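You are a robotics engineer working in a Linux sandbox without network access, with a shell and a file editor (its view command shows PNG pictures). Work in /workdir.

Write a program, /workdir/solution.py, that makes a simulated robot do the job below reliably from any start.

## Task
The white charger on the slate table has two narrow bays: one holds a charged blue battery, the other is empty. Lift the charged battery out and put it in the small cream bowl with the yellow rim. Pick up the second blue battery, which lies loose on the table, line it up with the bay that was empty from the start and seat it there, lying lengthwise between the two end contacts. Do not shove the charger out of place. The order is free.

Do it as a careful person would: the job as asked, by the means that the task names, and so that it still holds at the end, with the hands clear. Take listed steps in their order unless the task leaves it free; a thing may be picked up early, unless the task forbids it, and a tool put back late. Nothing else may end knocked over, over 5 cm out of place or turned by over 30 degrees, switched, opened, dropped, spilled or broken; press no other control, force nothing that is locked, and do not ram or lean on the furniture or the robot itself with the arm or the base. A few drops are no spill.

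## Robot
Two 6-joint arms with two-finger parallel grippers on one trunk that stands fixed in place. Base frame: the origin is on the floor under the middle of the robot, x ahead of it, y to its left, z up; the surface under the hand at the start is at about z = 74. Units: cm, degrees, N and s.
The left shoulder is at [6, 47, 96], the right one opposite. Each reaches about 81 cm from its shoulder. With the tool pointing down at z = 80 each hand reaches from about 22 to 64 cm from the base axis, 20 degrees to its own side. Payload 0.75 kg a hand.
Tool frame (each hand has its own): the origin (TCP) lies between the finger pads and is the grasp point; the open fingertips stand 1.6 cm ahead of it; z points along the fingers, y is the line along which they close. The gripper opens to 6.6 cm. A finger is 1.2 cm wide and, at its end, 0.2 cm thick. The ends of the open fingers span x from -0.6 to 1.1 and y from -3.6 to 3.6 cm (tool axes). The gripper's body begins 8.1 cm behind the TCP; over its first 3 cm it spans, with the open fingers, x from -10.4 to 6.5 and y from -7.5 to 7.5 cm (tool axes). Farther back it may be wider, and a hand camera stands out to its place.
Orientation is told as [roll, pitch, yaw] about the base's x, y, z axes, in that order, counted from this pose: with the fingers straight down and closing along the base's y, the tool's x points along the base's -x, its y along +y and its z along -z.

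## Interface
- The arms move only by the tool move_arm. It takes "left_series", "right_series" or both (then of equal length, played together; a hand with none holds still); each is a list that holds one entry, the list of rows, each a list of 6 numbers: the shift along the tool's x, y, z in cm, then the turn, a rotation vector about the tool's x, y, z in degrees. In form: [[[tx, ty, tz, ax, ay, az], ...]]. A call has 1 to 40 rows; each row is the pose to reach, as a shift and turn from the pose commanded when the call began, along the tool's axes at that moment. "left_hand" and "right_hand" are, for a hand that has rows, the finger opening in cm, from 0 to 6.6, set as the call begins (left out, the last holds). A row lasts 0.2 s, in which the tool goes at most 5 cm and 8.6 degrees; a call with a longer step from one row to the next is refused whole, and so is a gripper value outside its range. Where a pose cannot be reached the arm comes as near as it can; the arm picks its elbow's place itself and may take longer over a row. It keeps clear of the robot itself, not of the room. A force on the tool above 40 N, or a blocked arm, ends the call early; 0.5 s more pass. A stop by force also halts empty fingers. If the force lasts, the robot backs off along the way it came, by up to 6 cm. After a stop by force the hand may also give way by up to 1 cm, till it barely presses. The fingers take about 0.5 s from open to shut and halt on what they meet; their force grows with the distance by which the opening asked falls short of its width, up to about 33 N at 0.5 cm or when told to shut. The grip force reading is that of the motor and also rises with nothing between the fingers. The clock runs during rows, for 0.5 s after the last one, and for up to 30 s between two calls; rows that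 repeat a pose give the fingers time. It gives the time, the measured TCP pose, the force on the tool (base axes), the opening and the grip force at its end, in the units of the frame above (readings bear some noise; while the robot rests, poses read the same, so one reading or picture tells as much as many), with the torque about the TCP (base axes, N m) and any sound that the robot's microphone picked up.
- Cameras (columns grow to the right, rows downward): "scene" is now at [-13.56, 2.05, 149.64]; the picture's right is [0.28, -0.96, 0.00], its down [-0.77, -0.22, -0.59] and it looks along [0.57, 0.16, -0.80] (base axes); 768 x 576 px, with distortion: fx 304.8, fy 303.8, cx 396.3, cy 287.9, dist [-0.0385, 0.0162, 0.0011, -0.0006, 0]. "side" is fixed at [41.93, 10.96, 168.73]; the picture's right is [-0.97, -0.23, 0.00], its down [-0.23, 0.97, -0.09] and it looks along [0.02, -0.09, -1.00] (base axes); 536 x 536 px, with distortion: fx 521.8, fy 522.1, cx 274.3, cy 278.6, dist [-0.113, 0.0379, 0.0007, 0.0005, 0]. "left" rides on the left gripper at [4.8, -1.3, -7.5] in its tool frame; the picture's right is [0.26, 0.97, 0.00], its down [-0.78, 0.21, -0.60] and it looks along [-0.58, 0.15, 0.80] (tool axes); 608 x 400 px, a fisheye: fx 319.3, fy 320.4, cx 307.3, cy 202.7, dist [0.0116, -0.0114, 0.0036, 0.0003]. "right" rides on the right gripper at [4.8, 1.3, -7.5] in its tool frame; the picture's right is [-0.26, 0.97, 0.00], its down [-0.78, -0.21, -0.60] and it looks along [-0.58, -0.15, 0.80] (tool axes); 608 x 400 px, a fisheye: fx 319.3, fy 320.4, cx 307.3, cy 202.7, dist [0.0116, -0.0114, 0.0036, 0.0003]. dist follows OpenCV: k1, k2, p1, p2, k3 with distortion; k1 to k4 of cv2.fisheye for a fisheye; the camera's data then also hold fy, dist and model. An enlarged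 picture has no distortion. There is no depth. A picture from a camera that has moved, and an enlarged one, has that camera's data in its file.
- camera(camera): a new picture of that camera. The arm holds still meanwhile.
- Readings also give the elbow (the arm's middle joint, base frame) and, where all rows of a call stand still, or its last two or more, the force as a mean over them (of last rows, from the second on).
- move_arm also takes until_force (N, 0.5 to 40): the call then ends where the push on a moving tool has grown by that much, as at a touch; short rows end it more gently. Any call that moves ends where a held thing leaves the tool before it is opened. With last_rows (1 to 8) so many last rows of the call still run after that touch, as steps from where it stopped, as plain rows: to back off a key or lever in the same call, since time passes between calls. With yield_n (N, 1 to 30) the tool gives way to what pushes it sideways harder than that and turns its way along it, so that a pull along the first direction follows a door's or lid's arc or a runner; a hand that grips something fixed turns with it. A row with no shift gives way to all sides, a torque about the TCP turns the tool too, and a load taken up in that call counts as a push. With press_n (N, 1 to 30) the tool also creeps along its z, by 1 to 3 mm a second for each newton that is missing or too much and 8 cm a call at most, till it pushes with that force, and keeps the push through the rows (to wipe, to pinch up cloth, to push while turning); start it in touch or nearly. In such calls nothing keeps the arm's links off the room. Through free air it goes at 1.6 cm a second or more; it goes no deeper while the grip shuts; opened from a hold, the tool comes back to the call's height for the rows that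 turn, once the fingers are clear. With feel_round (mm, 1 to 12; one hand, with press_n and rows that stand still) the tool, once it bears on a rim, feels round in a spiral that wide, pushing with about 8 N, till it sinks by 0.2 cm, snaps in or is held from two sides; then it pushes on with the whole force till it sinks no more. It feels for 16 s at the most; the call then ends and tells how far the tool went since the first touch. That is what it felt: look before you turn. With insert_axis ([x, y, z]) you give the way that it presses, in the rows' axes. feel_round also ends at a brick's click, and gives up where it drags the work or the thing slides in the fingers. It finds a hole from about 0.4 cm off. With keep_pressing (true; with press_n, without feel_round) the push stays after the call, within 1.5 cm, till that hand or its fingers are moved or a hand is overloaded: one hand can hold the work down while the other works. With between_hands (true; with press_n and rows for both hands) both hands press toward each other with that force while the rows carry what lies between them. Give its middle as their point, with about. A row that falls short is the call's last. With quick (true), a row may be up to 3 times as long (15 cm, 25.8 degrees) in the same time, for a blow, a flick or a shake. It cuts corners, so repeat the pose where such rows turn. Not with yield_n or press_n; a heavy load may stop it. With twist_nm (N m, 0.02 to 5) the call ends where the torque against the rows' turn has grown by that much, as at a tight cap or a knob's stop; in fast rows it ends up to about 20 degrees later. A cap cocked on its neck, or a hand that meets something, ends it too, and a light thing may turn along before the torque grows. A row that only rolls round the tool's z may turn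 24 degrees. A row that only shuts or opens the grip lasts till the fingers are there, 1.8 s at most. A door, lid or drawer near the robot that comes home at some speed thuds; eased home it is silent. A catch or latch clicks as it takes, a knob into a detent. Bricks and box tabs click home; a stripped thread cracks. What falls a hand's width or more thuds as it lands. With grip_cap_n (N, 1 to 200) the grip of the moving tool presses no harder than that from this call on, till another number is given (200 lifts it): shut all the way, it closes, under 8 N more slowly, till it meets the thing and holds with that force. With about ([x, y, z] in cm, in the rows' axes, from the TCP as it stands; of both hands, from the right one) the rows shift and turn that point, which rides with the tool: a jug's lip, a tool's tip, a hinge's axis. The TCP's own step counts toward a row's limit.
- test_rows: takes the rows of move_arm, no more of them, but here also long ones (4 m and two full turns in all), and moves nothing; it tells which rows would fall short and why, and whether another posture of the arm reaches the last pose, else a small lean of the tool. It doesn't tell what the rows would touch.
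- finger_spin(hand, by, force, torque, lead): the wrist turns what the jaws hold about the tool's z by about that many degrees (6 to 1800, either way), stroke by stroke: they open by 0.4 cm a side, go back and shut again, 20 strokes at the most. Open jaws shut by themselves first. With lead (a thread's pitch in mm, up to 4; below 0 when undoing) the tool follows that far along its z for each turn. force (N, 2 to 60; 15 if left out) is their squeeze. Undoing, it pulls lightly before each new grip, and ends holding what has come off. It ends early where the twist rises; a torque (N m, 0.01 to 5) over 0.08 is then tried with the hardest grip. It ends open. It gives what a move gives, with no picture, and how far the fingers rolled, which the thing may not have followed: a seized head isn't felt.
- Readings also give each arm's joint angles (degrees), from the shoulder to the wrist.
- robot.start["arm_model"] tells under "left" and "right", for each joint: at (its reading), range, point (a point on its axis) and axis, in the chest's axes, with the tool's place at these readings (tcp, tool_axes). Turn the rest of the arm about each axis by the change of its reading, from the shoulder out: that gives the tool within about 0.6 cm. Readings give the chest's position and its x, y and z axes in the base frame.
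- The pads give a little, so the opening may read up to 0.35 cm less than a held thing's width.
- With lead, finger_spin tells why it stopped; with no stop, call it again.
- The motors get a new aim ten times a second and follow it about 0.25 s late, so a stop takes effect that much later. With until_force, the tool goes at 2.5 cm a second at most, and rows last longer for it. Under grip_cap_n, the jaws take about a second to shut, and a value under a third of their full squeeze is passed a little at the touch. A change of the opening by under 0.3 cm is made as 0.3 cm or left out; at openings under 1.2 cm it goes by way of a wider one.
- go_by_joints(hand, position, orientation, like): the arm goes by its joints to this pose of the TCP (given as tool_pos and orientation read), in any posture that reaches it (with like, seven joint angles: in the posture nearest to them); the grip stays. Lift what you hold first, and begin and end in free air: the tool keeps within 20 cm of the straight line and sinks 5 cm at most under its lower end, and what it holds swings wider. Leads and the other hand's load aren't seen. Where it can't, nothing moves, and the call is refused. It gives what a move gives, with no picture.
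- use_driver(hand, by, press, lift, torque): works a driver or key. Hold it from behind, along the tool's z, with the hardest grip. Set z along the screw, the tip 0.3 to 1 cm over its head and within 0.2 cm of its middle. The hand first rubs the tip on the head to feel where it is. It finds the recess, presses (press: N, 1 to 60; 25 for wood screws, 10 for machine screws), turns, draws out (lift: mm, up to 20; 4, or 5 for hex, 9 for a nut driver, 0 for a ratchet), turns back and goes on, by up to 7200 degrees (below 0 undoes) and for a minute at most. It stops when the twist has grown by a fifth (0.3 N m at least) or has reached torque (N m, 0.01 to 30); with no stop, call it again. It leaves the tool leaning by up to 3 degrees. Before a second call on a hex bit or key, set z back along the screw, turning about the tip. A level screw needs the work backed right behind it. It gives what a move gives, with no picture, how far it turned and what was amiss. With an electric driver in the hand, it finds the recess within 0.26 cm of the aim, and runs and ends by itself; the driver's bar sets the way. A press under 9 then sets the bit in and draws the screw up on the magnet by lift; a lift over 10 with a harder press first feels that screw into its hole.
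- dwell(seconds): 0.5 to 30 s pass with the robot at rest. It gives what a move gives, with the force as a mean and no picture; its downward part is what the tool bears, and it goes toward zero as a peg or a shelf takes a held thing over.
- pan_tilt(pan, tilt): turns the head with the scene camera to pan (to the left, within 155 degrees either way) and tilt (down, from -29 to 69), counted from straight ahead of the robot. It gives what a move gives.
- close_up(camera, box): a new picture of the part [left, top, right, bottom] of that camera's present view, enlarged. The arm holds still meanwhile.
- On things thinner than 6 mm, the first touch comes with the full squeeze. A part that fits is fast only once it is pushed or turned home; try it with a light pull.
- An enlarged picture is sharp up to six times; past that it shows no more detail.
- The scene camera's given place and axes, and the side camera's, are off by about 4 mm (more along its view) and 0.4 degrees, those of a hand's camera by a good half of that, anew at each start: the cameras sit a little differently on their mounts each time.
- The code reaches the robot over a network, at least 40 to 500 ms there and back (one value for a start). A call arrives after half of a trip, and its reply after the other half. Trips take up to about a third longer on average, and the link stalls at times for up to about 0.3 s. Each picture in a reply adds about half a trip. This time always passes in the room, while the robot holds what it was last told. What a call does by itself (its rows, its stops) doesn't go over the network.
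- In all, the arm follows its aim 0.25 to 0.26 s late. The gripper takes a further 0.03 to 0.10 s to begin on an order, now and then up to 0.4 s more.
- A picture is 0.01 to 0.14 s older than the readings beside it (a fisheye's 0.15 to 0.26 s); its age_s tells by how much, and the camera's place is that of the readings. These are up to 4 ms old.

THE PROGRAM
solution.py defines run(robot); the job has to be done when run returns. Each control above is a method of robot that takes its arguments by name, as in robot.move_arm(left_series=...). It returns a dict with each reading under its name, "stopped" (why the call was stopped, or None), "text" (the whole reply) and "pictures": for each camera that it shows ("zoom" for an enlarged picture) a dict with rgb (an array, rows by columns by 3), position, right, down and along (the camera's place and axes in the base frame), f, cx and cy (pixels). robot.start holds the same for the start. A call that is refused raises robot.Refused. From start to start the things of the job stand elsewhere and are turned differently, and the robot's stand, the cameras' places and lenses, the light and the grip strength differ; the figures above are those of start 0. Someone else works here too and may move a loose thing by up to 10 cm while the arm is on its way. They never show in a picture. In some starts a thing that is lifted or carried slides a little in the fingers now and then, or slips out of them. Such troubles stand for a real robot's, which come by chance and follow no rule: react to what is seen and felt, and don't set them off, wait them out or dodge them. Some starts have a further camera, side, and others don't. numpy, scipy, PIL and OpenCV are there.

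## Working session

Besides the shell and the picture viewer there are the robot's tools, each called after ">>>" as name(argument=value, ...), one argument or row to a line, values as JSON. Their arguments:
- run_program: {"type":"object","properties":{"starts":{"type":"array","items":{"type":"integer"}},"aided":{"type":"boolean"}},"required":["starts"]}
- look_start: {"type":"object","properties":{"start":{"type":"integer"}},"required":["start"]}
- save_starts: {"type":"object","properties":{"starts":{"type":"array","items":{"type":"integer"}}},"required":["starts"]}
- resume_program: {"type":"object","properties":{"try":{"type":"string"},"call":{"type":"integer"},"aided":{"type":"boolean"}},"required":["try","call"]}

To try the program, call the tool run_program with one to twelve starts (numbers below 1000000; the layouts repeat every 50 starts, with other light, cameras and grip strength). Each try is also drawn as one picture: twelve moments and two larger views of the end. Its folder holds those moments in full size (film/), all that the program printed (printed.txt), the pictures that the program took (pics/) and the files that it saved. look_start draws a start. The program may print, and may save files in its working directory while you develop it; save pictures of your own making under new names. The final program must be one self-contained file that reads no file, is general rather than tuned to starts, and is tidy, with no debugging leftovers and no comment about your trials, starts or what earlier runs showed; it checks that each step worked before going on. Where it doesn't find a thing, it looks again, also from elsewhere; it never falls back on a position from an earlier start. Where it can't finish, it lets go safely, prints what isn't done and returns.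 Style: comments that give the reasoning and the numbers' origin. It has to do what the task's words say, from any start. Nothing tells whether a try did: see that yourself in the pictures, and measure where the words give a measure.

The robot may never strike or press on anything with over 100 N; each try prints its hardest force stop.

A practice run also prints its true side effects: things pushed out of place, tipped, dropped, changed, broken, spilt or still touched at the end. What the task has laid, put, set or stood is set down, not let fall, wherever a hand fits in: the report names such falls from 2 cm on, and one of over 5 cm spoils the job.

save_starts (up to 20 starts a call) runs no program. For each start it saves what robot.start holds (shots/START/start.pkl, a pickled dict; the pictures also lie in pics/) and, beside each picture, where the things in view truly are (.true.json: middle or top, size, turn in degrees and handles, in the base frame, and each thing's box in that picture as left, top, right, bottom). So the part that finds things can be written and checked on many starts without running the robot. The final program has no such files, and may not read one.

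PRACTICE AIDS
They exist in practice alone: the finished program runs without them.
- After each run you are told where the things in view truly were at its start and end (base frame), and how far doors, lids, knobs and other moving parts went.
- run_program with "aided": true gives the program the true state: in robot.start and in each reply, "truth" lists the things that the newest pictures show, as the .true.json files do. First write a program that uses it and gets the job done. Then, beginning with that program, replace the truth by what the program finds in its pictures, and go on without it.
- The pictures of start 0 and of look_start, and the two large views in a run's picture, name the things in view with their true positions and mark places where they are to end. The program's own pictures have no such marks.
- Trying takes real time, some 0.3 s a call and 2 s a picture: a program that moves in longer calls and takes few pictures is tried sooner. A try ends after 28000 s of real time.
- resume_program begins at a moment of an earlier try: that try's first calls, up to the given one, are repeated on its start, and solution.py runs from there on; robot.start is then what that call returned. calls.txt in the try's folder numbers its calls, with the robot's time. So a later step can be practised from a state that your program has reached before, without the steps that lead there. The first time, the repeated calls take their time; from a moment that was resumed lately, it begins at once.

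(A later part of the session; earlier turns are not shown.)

```bash
cd /workdir && ls -la . src dev && cat src/a_head.py
```

```text
.:
total 40
drwxr-xr-x  8 agent agent 4096 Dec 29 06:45 .
drwxr-xr-x 22 root  root  4096 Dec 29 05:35 ..
drwxr-xr-x  2 agent agent 4096 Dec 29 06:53 dev
-rw-r--r--  1 agent agent  600 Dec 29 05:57 lst.py
drwxr-xr-x  2 agent agent 4096 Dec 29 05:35 pics
drwxr-xr-x  6 agent agent 4096 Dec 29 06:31 runs
drwxr-xr-x 42 agent agent 4096 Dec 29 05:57 shots
-rw-r--r--  1 agent agent 3167 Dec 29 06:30 solution.py
drwxr-xr-x  2 agent agent 4096 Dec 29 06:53 src
drwxr-xr-x  3 agent agent 4096 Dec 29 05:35 start0

dev:
total 9200
drwxr-xr-x 2 agent agent    4096 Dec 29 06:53 .
drwxr-xr-x 8 agent agent    4096 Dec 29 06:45 ..
-rw-r--r-- 1 agent agent 1216452 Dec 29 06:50 a.png
-rw-r--r-- 1 agent agent    1612 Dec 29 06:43 an1.py
-rw-r--r-- 1 agent agent    1807 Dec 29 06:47 an2.py
-rw-r--r-- 1 agent agent 1730553 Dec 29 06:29 b.png
-rw-r--r-- 1 agent agent    1763 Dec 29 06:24 base.py
-rw-r--r-- 1 agent agent    1544 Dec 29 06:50 bat.py
-rw-r--r-- 1 agent agent     592 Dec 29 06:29 cat.py
-rw-r--r-- 1 agent agent     761 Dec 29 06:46 chg.pkl
-rw-r--r-- 1 agent agent    2851 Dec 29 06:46 chg.py
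-rw-r--r-- 1 agent agent    2455 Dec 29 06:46 fing.py
-rw-r--r-- 1 agent agent    4708 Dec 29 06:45 fitcore.py
-rw-r--r-- 1 agent agent    1130 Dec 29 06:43 kin.py
-rw-r--r-- 1 agent agent    1102 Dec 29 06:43 m2.py
-rw-r--r-- 1 agent agent 3889553 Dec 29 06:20 m_scene.png
-rw-r--r-- 1 agent agent 2471499 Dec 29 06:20 m_side.png
-rw-r--r-- 1 agent agent     571 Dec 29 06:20 mont.py
-rw-r--r-- 1 agent agent   36583 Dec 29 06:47 rows.pkl
-rw-r--r-- 1 agent agent    1098 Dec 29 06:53 t_scene.py
-rw-r--r-- 1 agent agent    1127 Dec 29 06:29 u.py

src:
total 36
drwxr-xr-x 2 agent agent  4096 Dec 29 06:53 .
drwxr-xr-x 8 agent agent  4096 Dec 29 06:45 ..
-rw-r--r-- 1 agent agent  4197 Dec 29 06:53 a_head.py
-rw-r--r-- 1 agent agent 19259 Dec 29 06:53 b_vision.py
"""Swap the batteries ("cells") of a two-bay charger.

The head camera finds charger, bowl and cells to about a centimetre. All finer work
is done with the hand cameras, by fitting 3-D outlines of the known things to the
edges in a picture. One hand seats the loose cell while the other hand's camera
watches from the side; then the charged cell goes to the bowl, by way of the table
where no single arm reaches both. Every step is checked and, if need be, redone.

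Units are cm and degrees. A pose is a 4 x 4 matrix in the base frame.
"""
import itertools

import cv2
import numpy as np
from scipy.ndimage import correlate1d
from scipy.spatial import ConvexHull
from scipy.spatial.transform import Rotation

# ---- Sizes of the things, measured in enlarged pictures -----------------------------
TABLE_Z = 74.0                      # given with the robot
WORK_AREA = ((18, 76), (-48, 38))   # x and y range of the table that the arms can serve
DECK_X, DECK_Z = 18.0, 84.0         # front edge and top of the robot's own deck

# Cell frame: origin in the middle, x from the white end to the blue end.
CELL_R, CELL_HALF, BAND_X = 0.715, 2.45, -1.15

# Charger frame: origin in the middle of the top face, x from the display to the bays.
CHARGER_HALF, CHARGER_H, EDGE_R = (5.85, 5.0), 2.0, 0.62
DISPLAY_X, DISPLAY_Y = (-4.85, -2.85), 2.25
LAMP_X, LAMP_Y, LAMP_R, LAMP_H = -3.85, 3.6, 0.39, 0.09
BAY_X, BAY_Y = 1.55, 2.2
BAY_HALF = (2.65, 0.85)             # inside: a cell has 0.2 of play each way lengthwise
WALL, RAIL_H, CONTACT_H = 0.3, 0.5, 1.2
CORD_H = 8.0                        # the cord arches this high behind the charger

BOWL_R, BOWL_H, BOWL_FLOOR = 7.4, 5.6, 0.8

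# Hand frame: the tool's axes, with the origin midway between the fingers' ends.
TIP_IN_TOOL = (0.3, 0.0, 1.6)
TIP_HALF, TIP_THICK = 0.51, 0.16
WIDE_OPEN = 6.6

EX, EY, EZ = np.eye(3)
DOWN = np.diag([-1.0, 1.0, -1.0])   # tool axes at orientation [0, 0, 0]


class Trouble(Exception):
    """A step did not work. The job looks afresh and tries again."""


# ---- Geometry -----------------------------------------------------------------------
def unit(v):
    return v / (np.linalg.norm(v, axis=-1, keepdims=True) + 1e-12)


def turn(rotvec):
    return cv2.Rodrigues(np.radians(np.asarray(rotvec, float)))[0]


def rotvec_of(rotation):
    return Rotation.from_matrix(rotation).as_rotvec(degrees=True)


def wrap(angle):
    return (angle + 180) % 360 - 180


def heading(v):
    return np.degrees(np.arctan2(v[1], v[0]))


def frame(rotation=np.eye(3), place=(0, 0, 0)):
    pose = np.eye(4)
    pose[:3, :3], pose[:3, 3] = rotation, place
    return pose


def level(place, yaw):
    return frame(turn(EZ * yaw), place)


def inv(pose):
    return frame(pose[:3, :3].T, -pose[:3, :3].T @ pose[:3, 3])


def apply(pose, points):
    return np.asarray(points, float) @ pose[:3, :3].T + pose[:3, 3]


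def shifted(pose, shift):
    return frame(pose[:3, :3], pose[:3, 3] + shift)


def nudged(pose, change):
    """The pose shifted by change[:3] and turned about its own origin by change[3:]."""
    return frame(turn(change[3:]) @ pose[:3, :3], pose[:3, 3] + change[:3])


def change_between(pose, goal):
    """The change for which nudged(pose, change) is the goal."""
    return np.r_[goal[:3, 3] - pose[:3, 3], rotvec_of(goal[:3, :3] @ pose[:3, :3].T)]


def apart(a, b):
    """Distance between two poses as seen from above."""
    return np.linalg.norm(a[:2, 3] - b[:2, 3])


def corners(xs, ys, zs):
    return np.array(list(itertools.product(xs, ys, zs)), float)


def solid(points):
    """A convex body, as the planes of its faces."""
    return ConvexHull(points).equations


def unhidden(points, eye, solids):
    """Which points can be seen from the eye, past the solids."""
    seen = np.ones(len(points), bool)
    for planes in solids:
        height = planes[:, :3] @ eye + planes[:, 3]
        slope = (points - eye) @ planes[:, :3].T
        crossing = -height / np.where(np.abs(slope) < 1e-9, 1e-9, slope)
        enters = np.where(slope < 0, crossing, 0).max(1)
        leaves = np.where(slope >= 0, crossing, 1).min(1)
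        seen &= np.maximum(enters, 0) >= np.minimum(leaves, 1)
    return seen
```

```bash
cd /workdir && cat src/b_vision.py
```

```text
# ---- Pictures -----------------------------------------------------------------------
class View:
    """A picture, the camera's pose (x right, y down, z along) and what blocks its sight."""

    def __init__(self, picture, pose=None):
        self.lens = picture
        axes = np.array([picture["right"], picture["down"], picture["along"]]).T
        told = frame(Rotation.from_matrix(axes).as_matrix(), picture["position"])
        self.pose = told if pose is None else pose
        self.solids = []
        # Slate and charger are both grey, so the median tint is the camera's colour cast.
        rgb = picture["rgb"].astype(np.float32)
        some = rgb[::4, ::4].reshape(-1, 3)
        some = some[(some.mean(1) > 40) & (some.max(1) < 245)]
        if len(some):
            rgb /= np.median(some / some.mean(1, keepdims=True), axis=0)
        self.rgb = rgb

    @property
    def eye(self):
        return self.pose[:3, 3]

    def pixels(self, points, pose=None):
        lens = self.lens
        x, y, z = np.moveaxis(apply(inv(self.pose if pose is None else pose), points), -1, 0)
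        if lens.get("model") == "fisheye":
            r = np.hypot(x, y) + 1e-12
            angle = np.arctan2(r, z)
            gain = angle * np.polyval([*lens["dist"][::-1], 1], angle ** 2) / r
            x, y = x * gain, y * gain
        else:
            x, y = x / np.maximum(z, 1e-3), y / np.maximum(z, 1e-3)
            if lens.get("dist") is not None:
                k1, k2, p1, p2, k3 = lens["dist"]
                r2 = x * x + y * y
                gain = np.polyval([k3, k2, k1, 1], r2)
                x, y = (x * gain + 2 * p1 * x * y + p2 * (r2 + 2 * x * x),
                        y * gain + 2 * p2 * x * y + p1 * (r2 + 2 * y * y))
        return np.stack([lens["cx"] + lens["f"] * x,
                         lens["cy"] + lens.get("fy", lens["f"]) * y], -1)

    def px_per_cm(self, point):
        return self.lens["f"] / np.linalg.norm(point - self.eye)

    def covers(self, pixels):
        size = np.array(self.rgb.shape[1::-1])
        return ((pixels > 3) & (pixels < size - 4)).all(-1)

    def sees(self, points):
        flat = points.reshape(-1, 3)
        seen = self.covers(self.pixels(flat)) & unhidden(flat, self.eye, self.solids)
        return seen.reshape(points.shape[:-1])

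    def colours(self, pixels, blur=0):
        rgb = cv2.GaussianBlur(self.rgb, (0, 0), blur) if blur > 0.4 else self.rgb
        pixels = pixels.astype(np.float32)
        return cv2.remap(rgb, pixels[..., 0], pixels[..., 1], cv2.INTER_LINEAR,
                         borderMode=cv2.BORDER_REPLICATE)

    def from_above(self, area, z, step):
        """The picture laid on the plane at height z: grid points, colours, visibility."""
        xs, ys = (np.arange(low, high, step) for low, high in area)
        grid = np.stack(np.meshgrid(xs, ys, [z], indexing="ij"), -1)[:, :, 0]
        seen = self.sees(grid)
        middle = grid[seen].mean(0) if seen.any() else grid.mean((0, 1))
        return grid, self.colours(self.pixels(grid), 0.4 * step * self.px_per_cm(middle)), seen

    def box_round(self, points, square):
        """A box in this picture that holds the points, for an enlargement."""
        pixels, size = self.pixels(points), np.array(self.rgb.shape[1::-1])
        low, high = pixels.min(0), pixels.max(0)
        span = np.maximum(high - low, size[0] / 6)      # sharp up to six times
        span = np.minimum(span.max(), size.min()) if square else np.minimum(span, size)
        low = np.clip((low + high - span) / 2, 0, size - span)
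        return [int(v) for v in (*low, *(low + span))]


def around(place, radius):
    return [(v - radius, v + radius) for v in place[:2]]


# Tints are taken relative to brightness, which makes them hold in light and shade.
def bright(c):
    return c.mean(-1)


def green(c):
    return (c[..., 1] - (c[..., 0] + c[..., 2]) / 2) / (bright(c) + 10)


def blue(c):
    return (c[..., 2] - c[..., 0]) / (bright(c) + 10)


def yellow(c):
    return (np.minimum(c[..., 0], c[..., 1]) - c[..., 2]) / (bright(c) + 10)


# Kinds of edge: each rates the step from the colour inside an outline to that outside.
def dark_edge(inner, outer):
    return (bright(outer) - bright(inner)) * (bright(inner) < 0.85 * bright(outer))


def light_edge(inner, outer):
    return dark_edge(outer, inner)


def green_edge(inner, outer):
    return (bright(outer) - bright(inner)) * (green(inner) - green(outer) > 0.012)


def blue_edge(inner, outer):
    return np.linalg.norm(inner - outer, axis=-1) * (blue(inner) - blue(outer) > 0.05)


# ---- Outlines: rows of points, each with its tangent, outward direction and kind ------
def line(a, b, outward, kind, count):
    a, b = np.array(a, float), np.array(b, float)
    points = a + (b - a) * (np.arange(count)[:, None] + 0.5) / count
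    return (points, np.tile(unit(b - a), (count, 1)), np.tile(outward, (count, 1)),
            np.full(count, kind))


def rod_side(a, b, radius, outward, kind, count, eye):
    """The line along which a rod with the axis a-b turns away from the eye."""
    points, along, _, kinds = line(a, b, outward, kind, count)
    to_eye = eye - points[0] - along[0] * ((eye - points[0]) @ along[0])
    sideways = unit(np.cross(along[0], to_eye))
    sideways *= np.sign(sideways @ outward)
    lean = min(radius / np.linalg.norm(to_eye), 0.99)
    normal = unit(to_eye) * lean + sideways * np.sqrt(1 - lean ** 2)
    return points + radius * normal, along, np.tile(normal, (count, 1)), kinds


def arc(centre, u, v, radius, half_angle, kind, count, outward=None):
    angle = np.radians(half_angle * ((2 * np.arange(count)[:, None] + 1) / count - 1))
    radial = np.cos(angle) * u + np.sin(angle) * v
    return (centre + radius * radial, np.cos(angle) * v - np.sin(angle) * u,
            radial if outward is None else np.tile(outward, (count, 1)), np.full(count, kind))


def joined(parts):
    return [np.concatenate(column) for column in zip(*parts)]


def charger_outline(eye, first_eye):
    """Display, lamps and the body's rounded top edges. Edges that face the camera are
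    left out; first_eye decides which, so that the list stays the same during a fit."""
    (near, far), (half_x, half_y), r = DISPLAY_X, CHARGER_HALF, EDGE_R
    parts = []
    for s, x in ((-1, near), (1, far)):
        parts.append(line([x, 0.1 - DISPLAY_Y, 0], [x, DISPLAY_Y - 0.1, 0], s * EX, green_edge, 24))
        parts.append(line([near + 0.1, s * DISPLAY_Y, 0], [far - 0.1, s * DISPLAY_Y, 0],
                          s * EY, green_edge, 12))
        lamp = np.array([LAMP_X, s * LAMP_Y, 0])
        rim = arc(lamp, EX, EY, LAMP_R, 180, dark_edge, 16)
        rim[0][:, 2] = LAMP_H * (rim[2] @ (first_eye - lamp) < 0)   # its far side stands up
        parts.append(rim)
        if s * first_eye[1] < half_y:
            y, x = s * (half_y - r), half_x - r - 0.2
            parts.append(rod_side([-x, y, -r], [x, y, -r], r, s * EY + 0.3 * EZ,
                                  light_edge, 36, eye))
        if s * first_eye[0] < half_x:
            x, y = s * (half_x - r), half_y - r - 0.2
            parts.append(rod_side([x, -y, -r], [x, y, -r], r, s * EX + 0.3 * EZ,
                                  light_edge, 30, eye))
    return joined(parts)


def cell_outline(eye, _):
    """Both sides, and the near halves of the two ends and of the band's border."""
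    facing = unit(eye * [0, 1, 1])
    across = np.cross(EX, facing)
    parts = [arc(EX * x, facing, across, CELL_R, 60, kind, 14, outward)
             for x, kind, outward in ((CELL_HALF, blue_edge, EX), (BAND_X, blue_edge, -EX),
                                      (-CELL_HALF, light_edge, -EX))]
    for side in (across, -across):
        parts.append(rod_side(EX * (BAND_X + 0.1), EX * (CELL_HALF - 0.1), CELL_R, side,
                              blue_edge, 22, eye))
        parts.append(rod_side(EX * (0.1 - CELL_HALF), EX * (BAND_X - 0.1), CELL_R, side,
                              light_edge, 6, eye))
    return joined(parts)


def finger_outline(_, __):
    """The ends of the wide open fingers as their own camera sees them."""
    parts = []
    for s in (1, -1):
        outer = np.array([TIP_HALF, s * (WIDE_OPEN / 2 + TIP_THICK), 0])
        near, far = corners((TIP_HALF, -TIP_HALF), [s * WIDE_OPEN / 2], [0])
        back, pad = np.array([0.198, s * 0.439, -1]), np.array([-0.333, s * 0.088, -1])
        parts += [line(outer + 0.15 * back, outer + 2.6 * back, s * EY, dark_edge, 20),
                  line(outer, near, EZ, dark_edge, 3),
                  line(near - 0.1 * EX, far + 0.1 * EX, -s * EY, dark_edge, 8),
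                  line(far + 0.15 * pad, far + 3 * pad, -s * EY, dark_edge, 20)]
    return joined(parts)


def finger_solids(hand, opening):
    """Each finger as a wedge and the block behind it, 0.1 too large all round."""
    solids = []
    for s in (1, -1):
        y = s * (opening / 2 + np.array([-0.05, 0.3, 2.3, 3.4]))
        wedge = [corners((-0.61, 0.61), y[:2], [0.1]), corners((-2.1, 1.5), y[[0, 2]], [-4.5])]
        block = corners((-2.1, 1.6), y[[0, 3]], (-4.5, -9.7))
        solids += [solid(apply(hand, np.vstack(wedge))), solid(apply(hand, block))]
    return solids


def contact_solids(charger):
    return [solid(apply(charger, corners(BAY_X + end * (BAY_HALF[0] + np.array([0, WALL])),
                                         (y - 0.85, y + 0.85), (0, CONTACT_H + 0.05))))
            for end in (1, -1) for y in (BAY_Y, -BAY_Y)]


def cell_solid(cell):
    return solid(apply(cell, corners((-2.7, 2.7), (-0.85, 0.85), (-0.85, 0.85))))


# ---- Fitting an outline to the edges in pictures --------------------------------------
def find_edges(view, pixels, normals, kinds, reach):
    """Along each normal, the offset of the best edge of its kind within reach (pixels)."""
    step = max(0.5, reach / 30)
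    count = int(reach / step) + 8
    offsets = np.arange(-count, count + 1) * step
    lines = pixels[:, None] + offsets[:, None] * normals[:, None]
    along = normals[:, None, ::-1] * [-1, 1]
    colours = np.mean([view.colours(lines + k * along) for k in range(-2, 3)], axis=0)
    taps = np.arange(-7, 8)
    weights = np.maximum(taps, 0) * np.exp(-taps ** 2 / 12.5)   # half a Gaussian's slope
    outer = correlate1d(colours, weights / weights.sum(), axis=1)
    inner = correlate1d(colours, weights[::-1] / weights.sum(), axis=1)
    rating = np.zeros(colours.shape[:2])
    for kind in set(kinds):
        rating[kinds == kind] = kind(inner[kinds == kind], outer[kinds == kind])
    best = 8 + np.argmax((rating * np.exp(-0.5 * (offsets / reach) ** 2))[:, 8:-8], axis=1)
    before, peak, after = (rating[np.arange(len(best)), best + k] for k in (-1, 0, 1))
    between = 0.5 * (before - after) / np.minimum(before - 2 * peak + after, -1e-6)
    found = (peak > 4) & (best > 8) & (best < len(offsets) - 9)     # 4 is above the grain
    return offsets[best] + step * np.clip(between, -1, 1), found


def fit(views, outline, guess, spread, reach):
    """Move a thing from its guessed pose until its outline lies on the pictures' edges.

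    spread says how far the guess may be off, as shift and turn along the thing's own
    axes; reach (cm) is how far edges are sought at first. Returns the pose and the
    number of outline points that lie on an edge and that are in sight.
    """
    spread = np.array(spread, float)
    first_eyes = [apply(inv(guess), view.eye) for view in views]

    def pose_at(x):
        return guess @ nudged(np.eye(4), x)

    def shape(x, k):
        pose = pose_at(x)
        points, along, outward, kinds = outline(apply(inv(pose), views[k].eye), first_eyes[k])
        return apply(pose, points), along @ pose[:3, :3].T, outward @ pose[:3, :3].T, kinds

    def misses(x):
        return np.concatenate([
            ((views[k].pixels(shape(x, k)[0]) - edge) * normals).sum(1)[found]
            for k, (edge, normals, found) in enumerate(matches)])

    x = np.zeros(6)
    widest = max(3.0, reach * max(view.px_per_cm(guess[:3, 3]) for view in views))
    for pixel_reach in [widest, *np.geomspace(widest, 3, 6), 3]:
        matches, in_sight = [], 0
        for k, view in enumerate(views):
            points, along, outward, kinds = shape(x, k)
            pixels = view.pixels(points)
            normals = unit(view.pixels(points + 0.01 * along) - pixels)[:, ::-1] * [-1, 1]
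            side = ((view.pixels(points + 0.01 * outward) - pixels) * normals).sum(1)
            normals *= np.where(side < 0, -1, 1)[:, None]
            offsets, found = find_edges(view, pixels, normals, kinds, pixel_reach)
            seen = view.sees(points)
            in_sight += seen.sum()
            matches.append((pixels + offsets[:, None] * normals, normals, found & seen))
        miss = misses(x)
        slopes = np.stack([(misses(x + 1e-3 * e) - miss) / 1e-3 for e in np.eye(6)], 1)
        step = np.zeros(6)
        for scale in np.geomspace(pixel_reach, max(pixel_reach / 5, 0.8), 6):
            weight = (1 + ((miss + slopes @ step) / scale) ** 2) ** -2 / max(scale, 1) ** 2
            step = -np.linalg.solve(slopes.T @ (weight[:, None] * slopes) + np.diag(spread ** -2),
                                    slopes.T @ (weight * miss) + x / spread ** 2)
        x += step
    return pose_at(x), int((np.abs(misses(x)) < 1.3).sum()), int(in_sight)


# ---- Finding things from scratch ------------------------------------------------------
def fit_charger(view, guess, spread, reach):
    """The charger's pose, or None unless most of a fair part of its outline is there."""
    pose, hits, in_sight = fit([view], charger_outline, guess, spread, reach)
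    return pose if hits >= max(60, 0.6 * in_sight) else None


def charger_guesses(view, area):
    """The best few matches of the charger's top view, in brightness and in green."""
    step, half = 0.4, 23        # the pattern is 18 cm wide: the body and some table
    grid, colours, seen = view.from_above(area, TABLE_Z + CHARGER_H, step)
    if seen.sum() < 500:
        return []
    maps = [np.where(seen, m, np.median(m[seen])).astype(np.float32)
            for m in (np.log(bright(colours) + 10), np.clip(green(colours), -0.05, 0.15))]
    offsets = np.stack(np.mgrid[-half:half + 1, -half:half + 1], -1) * step
    matches = []
    for yaw in range(0, 360, 6):
        x, y = np.moveaxis(offsets @ turn(EZ * yaw)[:2, :2], -1, 0)
        body = (abs(x) < CHARGER_HALF[0]) & (abs(y) < CHARGER_HALF[1])
        display = (x > DISPLAY_X[0]) & (x < DISPLAY_X[1]) & (abs(y) < DISPLAY_Y)
        lamps = np.hypot(x - LAMP_X, abs(y) - LAMP_Y) < LAMP_R + 0.1
        score = sum(cv2.matchTemplate(m, pattern.astype(np.float32), cv2.TM_CCOEFF_NORMED)
                    for m, pattern in zip(maps, (body - 0.3 * display - lamps, display)))
        i, j = np.unravel_index(np.argmax(score), score.shape)
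        matches.append((score[i, j], level(grid[i + half, j + half], yaw)))
    return [pose for _, pose in sorted(matches, key=lambda m: -m[0])[:4]]


def find_bowl(view, area):
    """The bowl's foot: where a circle of its size is yellower than just outside of it."""
    step = 0.25
    grid, colours, seen = view.from_above([(a - 9, b + 9) for a, b in area],
                                          TABLE_Z + BOWL_H, step)
    tint = cv2.dilate(yellow(colours), np.ones((3, 3)))     # the rim is thin
    edge = int(9 / step)

    def ring(image, radius, angle):
        i, j = edge + np.round(radius / step * np.array([np.cos(angle), np.sin(angle)])).astype(int)
        return image[i:i + len(image) - 2 * edge, j:j + image.shape[1] - 2 * edge]

    votes = voters = 0
    for angle in np.linspace(0, 2 * np.pi, 48, endpoint=False):
        both = ring(seen, BOWL_R - 0.3, angle) & ring(seen, BOWL_R + 1.2, angle)
        rise = ring(tint, BOWL_R - 0.3, angle) - ring(tint, BOWL_R + 1.2, angle)
        votes = votes + both * np.clip(rise / 0.25, -1, 1)
        voters = voters + both
    score = cv2.GaussianBlur(votes / np.maximum(voters, 20), (0, 0), 1.5)
    i, j = np.unravel_index(np.argmax(score), score.shape)
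    if score[i, j] < 0.5:
        return None
    return level(grid[i + edge, j + edge] - EZ * BOWL_H, 0)


def blue_spots(view, area, z):
    """The middles of patches that are bluer than their surroundings, largest first."""
    step = 0.25
    grid, colours, seen = view.from_above(area, z, step)
    tint = np.clip(128 + 100 * blue(colours), 0, 255).astype(np.uint8)
    excess = (tint.astype(float) - np.maximum(cv2.medianBlur(tint, 31), 120)) / 100
    mask = (seen & (excess > 0.2)).astype(np.uint8)
    mask = cv2.morphologyEx(mask, cv2.MORPH_CLOSE, np.ones((3, 3)))     # bridge highlights
    count, labels = cv2.connectedComponents(mask)
    patches = sorted((grid[labels == k] for k in range(1, count)), key=len, reverse=True)
    # The blue part covers 5 cm2, more when seen aslant and less when partly hidden.
    return [p.mean(0) for p in patches if 1.2 < len(p) * step ** 2 < 20]


def cell_likeness(view, poses):
    """For each pose, how well the colours fit a cell there: about 0.5 for a true one."""
    poses = np.array(poses)
    centre, axis = poses[:, None, :3, 3], poses[:, None, :3, 0]
    across = unit(np.cross(axis, view.eye - centre))
    facing = np.cross(across, axis)

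    def probe(xs, sideways):
        x, y = corners(xs, sideways, [0])[:, :2].T[:, :, None]
        height = np.sqrt(np.maximum(CELL_R ** 2 - y ** 2, 0))
        points = centre + x * axis + y * across + height * facing
        return view.colours(view.pixels(points), 0.08 * scale), view.sees(points)

    def mean(values, seen):     # what is hidden counts neither for nor against
        return (values * seen).sum(1) / np.maximum(seen.sum(1), 0.4 * seen.shape[1])

    def blueness(colours):
        return np.clip((blue(colours) - 0.1) / 0.25, 0, 1) - 0.5

    scale = view.px_per_cm(poses[0, :3, 3])
    body_xs, on_top = np.linspace(BAND_X + 0.2, CELL_HALF - 0.2, 8), (-0.45, 0, 0.45)
    body, beside = probe(body_xs, on_top), probe(body_xs, (-1.0, 1.0))
    band, beyond = probe((-2.15, -1.8, -1.4), on_top), probe((2.7, 3.1, 3.5), on_top)
    # The white band outshines what lies beyond the blue end: that tells the ends apart.
    glow = np.log((mean(bright(band[0]), band[1]) + 10) / (mean(bright(beyond[0]), beyond[1]) + 10))
    return (mean(blueness(body[0]), body[1]) - 0.25 + 0.15 * np.clip(glow, -0.5, 0.5)
            - sum(w * mean(blueness(c), seen)
                  for w, (c, seen) in ((0.25, beside), (0.125, band), (0.125, beyond))))


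def cell_at(view, spot):
    """The level cell whose blue part is at the spot, or None."""
    blue_middle = (BAND_X + CELL_HALF) / 2
    poses = [level(spot, yaw) @ frame(place=[dx - blue_middle, dy, 0])
             for yaw in range(0, 360, 8) for dx in np.arange(-0.9, 1, 0.3) for dy in (-0.25, 0, 0.25)]
    likeness = cell_likeness(view, poses)
    return poses[np.argmax(likeness)] if likeness.max() > 0.25 else None


def fit_cell(views, guess, spread, reach):
    """The cell's pose, or None unless about half of its visible outline is there."""
    pose, hits, in_sight = fit(views, cell_outline, guess, spread, reach)
    return pose if hits >= max(20, 0.4 * in_sight) else None
```

```bash
cd /workdir && cat dev/kin.py dev/base.py dev/u.py dev/m2.py dev/cat.py dev/t_scene.py
```

```text
import numpy as np
from scipy.spatial.transform import Rotation as Rot
R0=np.diag([-1.,1,-1])
def ori2R(o): return Rot.from_euler('xyz',o,degrees=True).as_matrix()@R0
J6=[0,1,3,4,5,6]
class Kin:
    def __init__(s,m,chest=(0,0,96)):
        s.q0=np.array(m['at'])[J6]; s.pt=np.array(m['point'])[J6]+chest; s.ax=np.array(m['axis'])[J6]; s.ax/=np.linalg.norm(s.ax,axis=1)[:,None]
        s.tcp=np.array(m['tcp'])+chest; s.R=Rot.from_matrix(np.array(m['tool_axes']).T).as_matrix()
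    def fk(s,q):
        R=np.eye(3);t=np.zeros(3);A=[];P=[]
        for i in range(6):
            A.append(R@s.ax[i]);P.append(R@s.pt[i]+t)
            r=Rot.from_rotvec(s.ax[i]*np.radians(q[i]-s.q0[i])).as_matrix()
            t=R@(s.pt[i]-r@s.pt[i])+t; R=R@r
        p=R@s.tcp+t; A=np.array(A);P=np.array(P)
        J=np.vstack([np.cross(A,p-P).T*np.pi/180,A.T])
        return p,R@s.R,J
    def ik(s,p,R,q):
        q=np.array(q,float)
        for _ in range(30):
            a,b,J=s.fk(q); e=np.r_[p-a,Rot.from_matrix(R@b.T).as_rotvec(degrees=True)]
            q+=np.linalg.solve(J,e)
            if np.abs(e).max()<1e-5: break
        return q
import numpy as np, cv2, pickle, json
from scipy.spatial.transform import Rotation as Rot
R0=np.diag([-1.,1,-1])
def ori2R(o): return Rot.from_euler('xyz',o,degrees=True).as_matrix()@R0
def rot(ax,a): return Rot.from_euler(ax,a,degrees=True).as_matrix()
def tool(yaw=0,pitch=0,roll=0):
    # pitch>0: fingers point forward (+x at yaw 0); roll>0: fingers point to +y
    return rot('z',yaw)@rot('x',roll)@rot('y',-pitch)@R0
def proj(c,P):
    d=np.array(P,float)-c['position']; x,y,z=d@c['right'],d@c['down'],d@c['along']
    if c.get('model')=='fisheye':
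        r=np.hypot(x,y); t=np.arctan2(r,z); return c['cx']+c['f']*t*x/r,c['cy']+c['f']*t*y/r
    return c['cx']+c['f']*x/z,c['cy']+c['f']*y/z
class A:
    def __init__(s,robot,h):
        s.r=robot;s.h=h;st=robot.start
        s.p=np.array(st[h+'_tool_pos']);s.R=ori2R(st[h+'_orientation'])
    def go(s,p,R,v=3,hold=2,**kw):
        d=s.R.T@(np.array(p)-s.p); w=Rot.from_matrix(s.R.T@R).as_rotvec(degrees=True)
        n=int(max(np.linalg.norm(d)/v,np.linalg.norm(w)/7))+1
        rows=[list(np.r_[d,w]*(i+1)/n) for i in range(n)]
        rows+=[rows[-1]]*hold
        o=s.r.move_arm(**{s.h+'_series':[[[float(x) for x in r] for r in rows]]},**kw)
        s.p=np.array(p,float);s.R=R
        e=Rot.from_matrix(ori2R(o[s.h+'_orientation'])@R.T).as_rotvec(degrees=True)
        print('cmd',np.round(p,2),'err',np.round(o[s.h+'_tool_pos']-s.p,2),np.round(e,1),'F',o[s.h+'_ft_force'],o['stopped'],o[s.h+'_opening'],o[s.h+'_joint angles'],o['time_s'])
        s.o=o
        return o
def zoom(robot,cam,p,P,w):
    u,v=proj(p,P); H,W=p['rgb'].shape[:2]; h=w*H/W
    u=np.clip(u,w,W-w); v=np.clip(v,h,H-h)
    o=robot.close_up(camera=cam,box=[int(u-w),int(v-h),int(u+w),int(v+h)])
    return o['pictures']['zoom']
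import json,cv2,numpy as np
def load(f):
    f=f[:-4] if f.endswith('.png') else f
    c=json.load(open(f+'.json'))
    for k in ('position','right','down','along','dist'):
        if k in c: c[k]=np.array(c[k],float)
    c['rgb']=cv2.imread(f+'.png')[:,:,::-1].copy()
    return c
def project(c,P):
    d=np.asarray(P,float)-c['position']; x,y,z=d@c['right'],d@c['down'],d@c['along']
    fy=c.get('fy',c['f'])
    if c.get('model')=='fisheye':
        r=np.hypot(x,y)+1e-12; t=np.arctan2(r,z); k=c['dist']; td=t*(1+k[0]*t**2+k[1]*t**4+k[2]*t**6+k[3]*t**8)
        return np.stack([c['cx']+c['f']*td*x/r,c['cy']+fy*td*y/r],-1)
    x=x/z;y=y/z
    if 'dist' in c:
        k=c['dist']; r2=x*x+y*y; g=1+k[0]*r2+k[1]*r2**2+k[4]*r2**3
        x,y=x*g+2*k[2]*x*y+k[3]*(r2+2*x*x),y*g+k[2]*(r2+2*y*y)+2*k[3]*x*y
    return np.stack([c['cx']+c['f']*x,c['cy']+fy*y],-1)
def top(c,x0,y0,z,half,ppc):
    n=int(2*half*ppc); a=(np.arange(n)+.5)/ppc-half
    X,Y=np.meshgrid(x0-a,y0-a,indexing='ij')
    uv=project(c,np.stack([X,Y,np.full_like(X,z)],-1)).astype(np.float32)
    return cv2.remap(c['rgb'],uv[...,0],uv[...,1],cv2.INTER_CUBIC)
import sys,pickle,json,glob; sys.path.insert(0,'dev')
from u import *
def truth(s):
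    th={}
    for f in glob.glob(f'shots/{s}/pics/*.true.json'):
        for t in json.load(open(f))['things']: th[(t['name'],tuple(t.get('centre',t.get('top'))))]=t
    return list(th.values())
if __name__=='__main__':
  ims=[]
  for s in range(40):
    d=pickle.load(open(f'shots/{s}/start.pkl','rb')); T=truth(s)
    ch=[t for t in T if t['name']=='cell charger'][0]['centre']; bo=[t for t in T if 'bowl' in t['name']][0]['centre']; ce=[t for t in T if t['name'].startswith('rech') and t['centre'][2]<75][0]['centre']
    P=d['pictures']
    a=np.hstack([top(P['scene'],ch[0],ch[1],76,8,5),top(P['scene'],bo[0],bo[1],79,10,4),top(P['scene'],ce[0],ce[1],74.7,5,8)])
    b=np.hstack([top(P['right'],ch[0],ch[1],76,8,5),top(P['left'],bo[0],bo[1],79,10,4),top(P['right'],ce[0],ce[1],74.7,5,8)])
    im=np.vstack([a,b])[:,:,::-1].copy(); cv2.putText(im,str(s),(2,12),0,0.45,(0,255,255),1); ims.append(cv2.copyMakeBorder(im,1,1,1,1,0))
  cv2.imwrite('dev/a.png',np.vstack([np.hstack(ims[i:i+7]) for i in range(0,35,7)]))
import sys,cv2,numpy as np,os
out=sys.argv[1]; n=int(sys.argv[2]); sc=float(sys.argv[3]); ims=[]
for f in sys.argv[4:]:
    im=cv2.imread(f); im=cv2.resize(im,None,fx=sc,fy=sc,interpolation=cv2.INTER_AREA if sc<1 else cv2.INTER_CUBIC)
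    cv2.putText(im,os.path.basename(f)[:-4],(3,14),0,0.5,(0,255,255),1); ims.append(im)
h=max(i.shape[0] for i in ims); w=max(i.shape[1] for i in ims)
ims=[cv2.copyMakeBorder(i,0,h-i.shape[0],0,w-i.shape[1],0) for i in ims]
while len(ims)%n: ims.append(np.zeros_like(ims[0]))
cv2.imwrite(out,np.vstack([np.hstack(ims[i:i+n]) for i in range(0,len(ims),n)]))
import sys,pickle,time; sys.path.insert(0,'dev')
exec(open('src/a_head.py').read()+open('src/b_vision.py').read())
from m2 import truth
np.set_printoptions(precision=1,suppress=True,linewidth=200)
cam=sys.argv[1]
for s in range(40):
    d=pickle.load(open(f'shots/{s}/start.pkl','rb')); T=truth(s); v=View(d['pictures'][cam])
    ch=[t for t in T if t['name']=='cell charger'][0]['centre']; bo=[t for t in T if 'bowl' in t['name']][0]['centre']; ce=[t for t in T if t['name'].startswith('rech') and t['centre'][2]<75][0]
    t0=time.time(); g=charger_guesses(v,WORK_AREA)[0]; b=find_bowl(v,WORK_AREA); out=''
    for sp in blue_spots(v,WORK_AREA,74.7):
        c=cell_at(v,sp)
        if c is None: out+=' x'
        elif np.linalg.norm(c[:2,3]-ce['centre'][:2])<3: out+=f" loose{c[:2,3]-ce['centre'][:2]} {wrap(heading(c[:3,0])-ce['yaw']-90):.0f} L{cell_likeness(v,[c])[0]:.2f}"
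        else: out+=f" other{c[:2,3]-ch[:2]} L{cell_likeness(v,[c])[0]:.2f}"
    print(s,g[:2,3]-ch[:2],round(heading(g[:3,0])),'bowl',None if b is None else b[:2,3]-bo[:2],out,f'{time.time()-t0:.1f}s' if s==0 else '')
```

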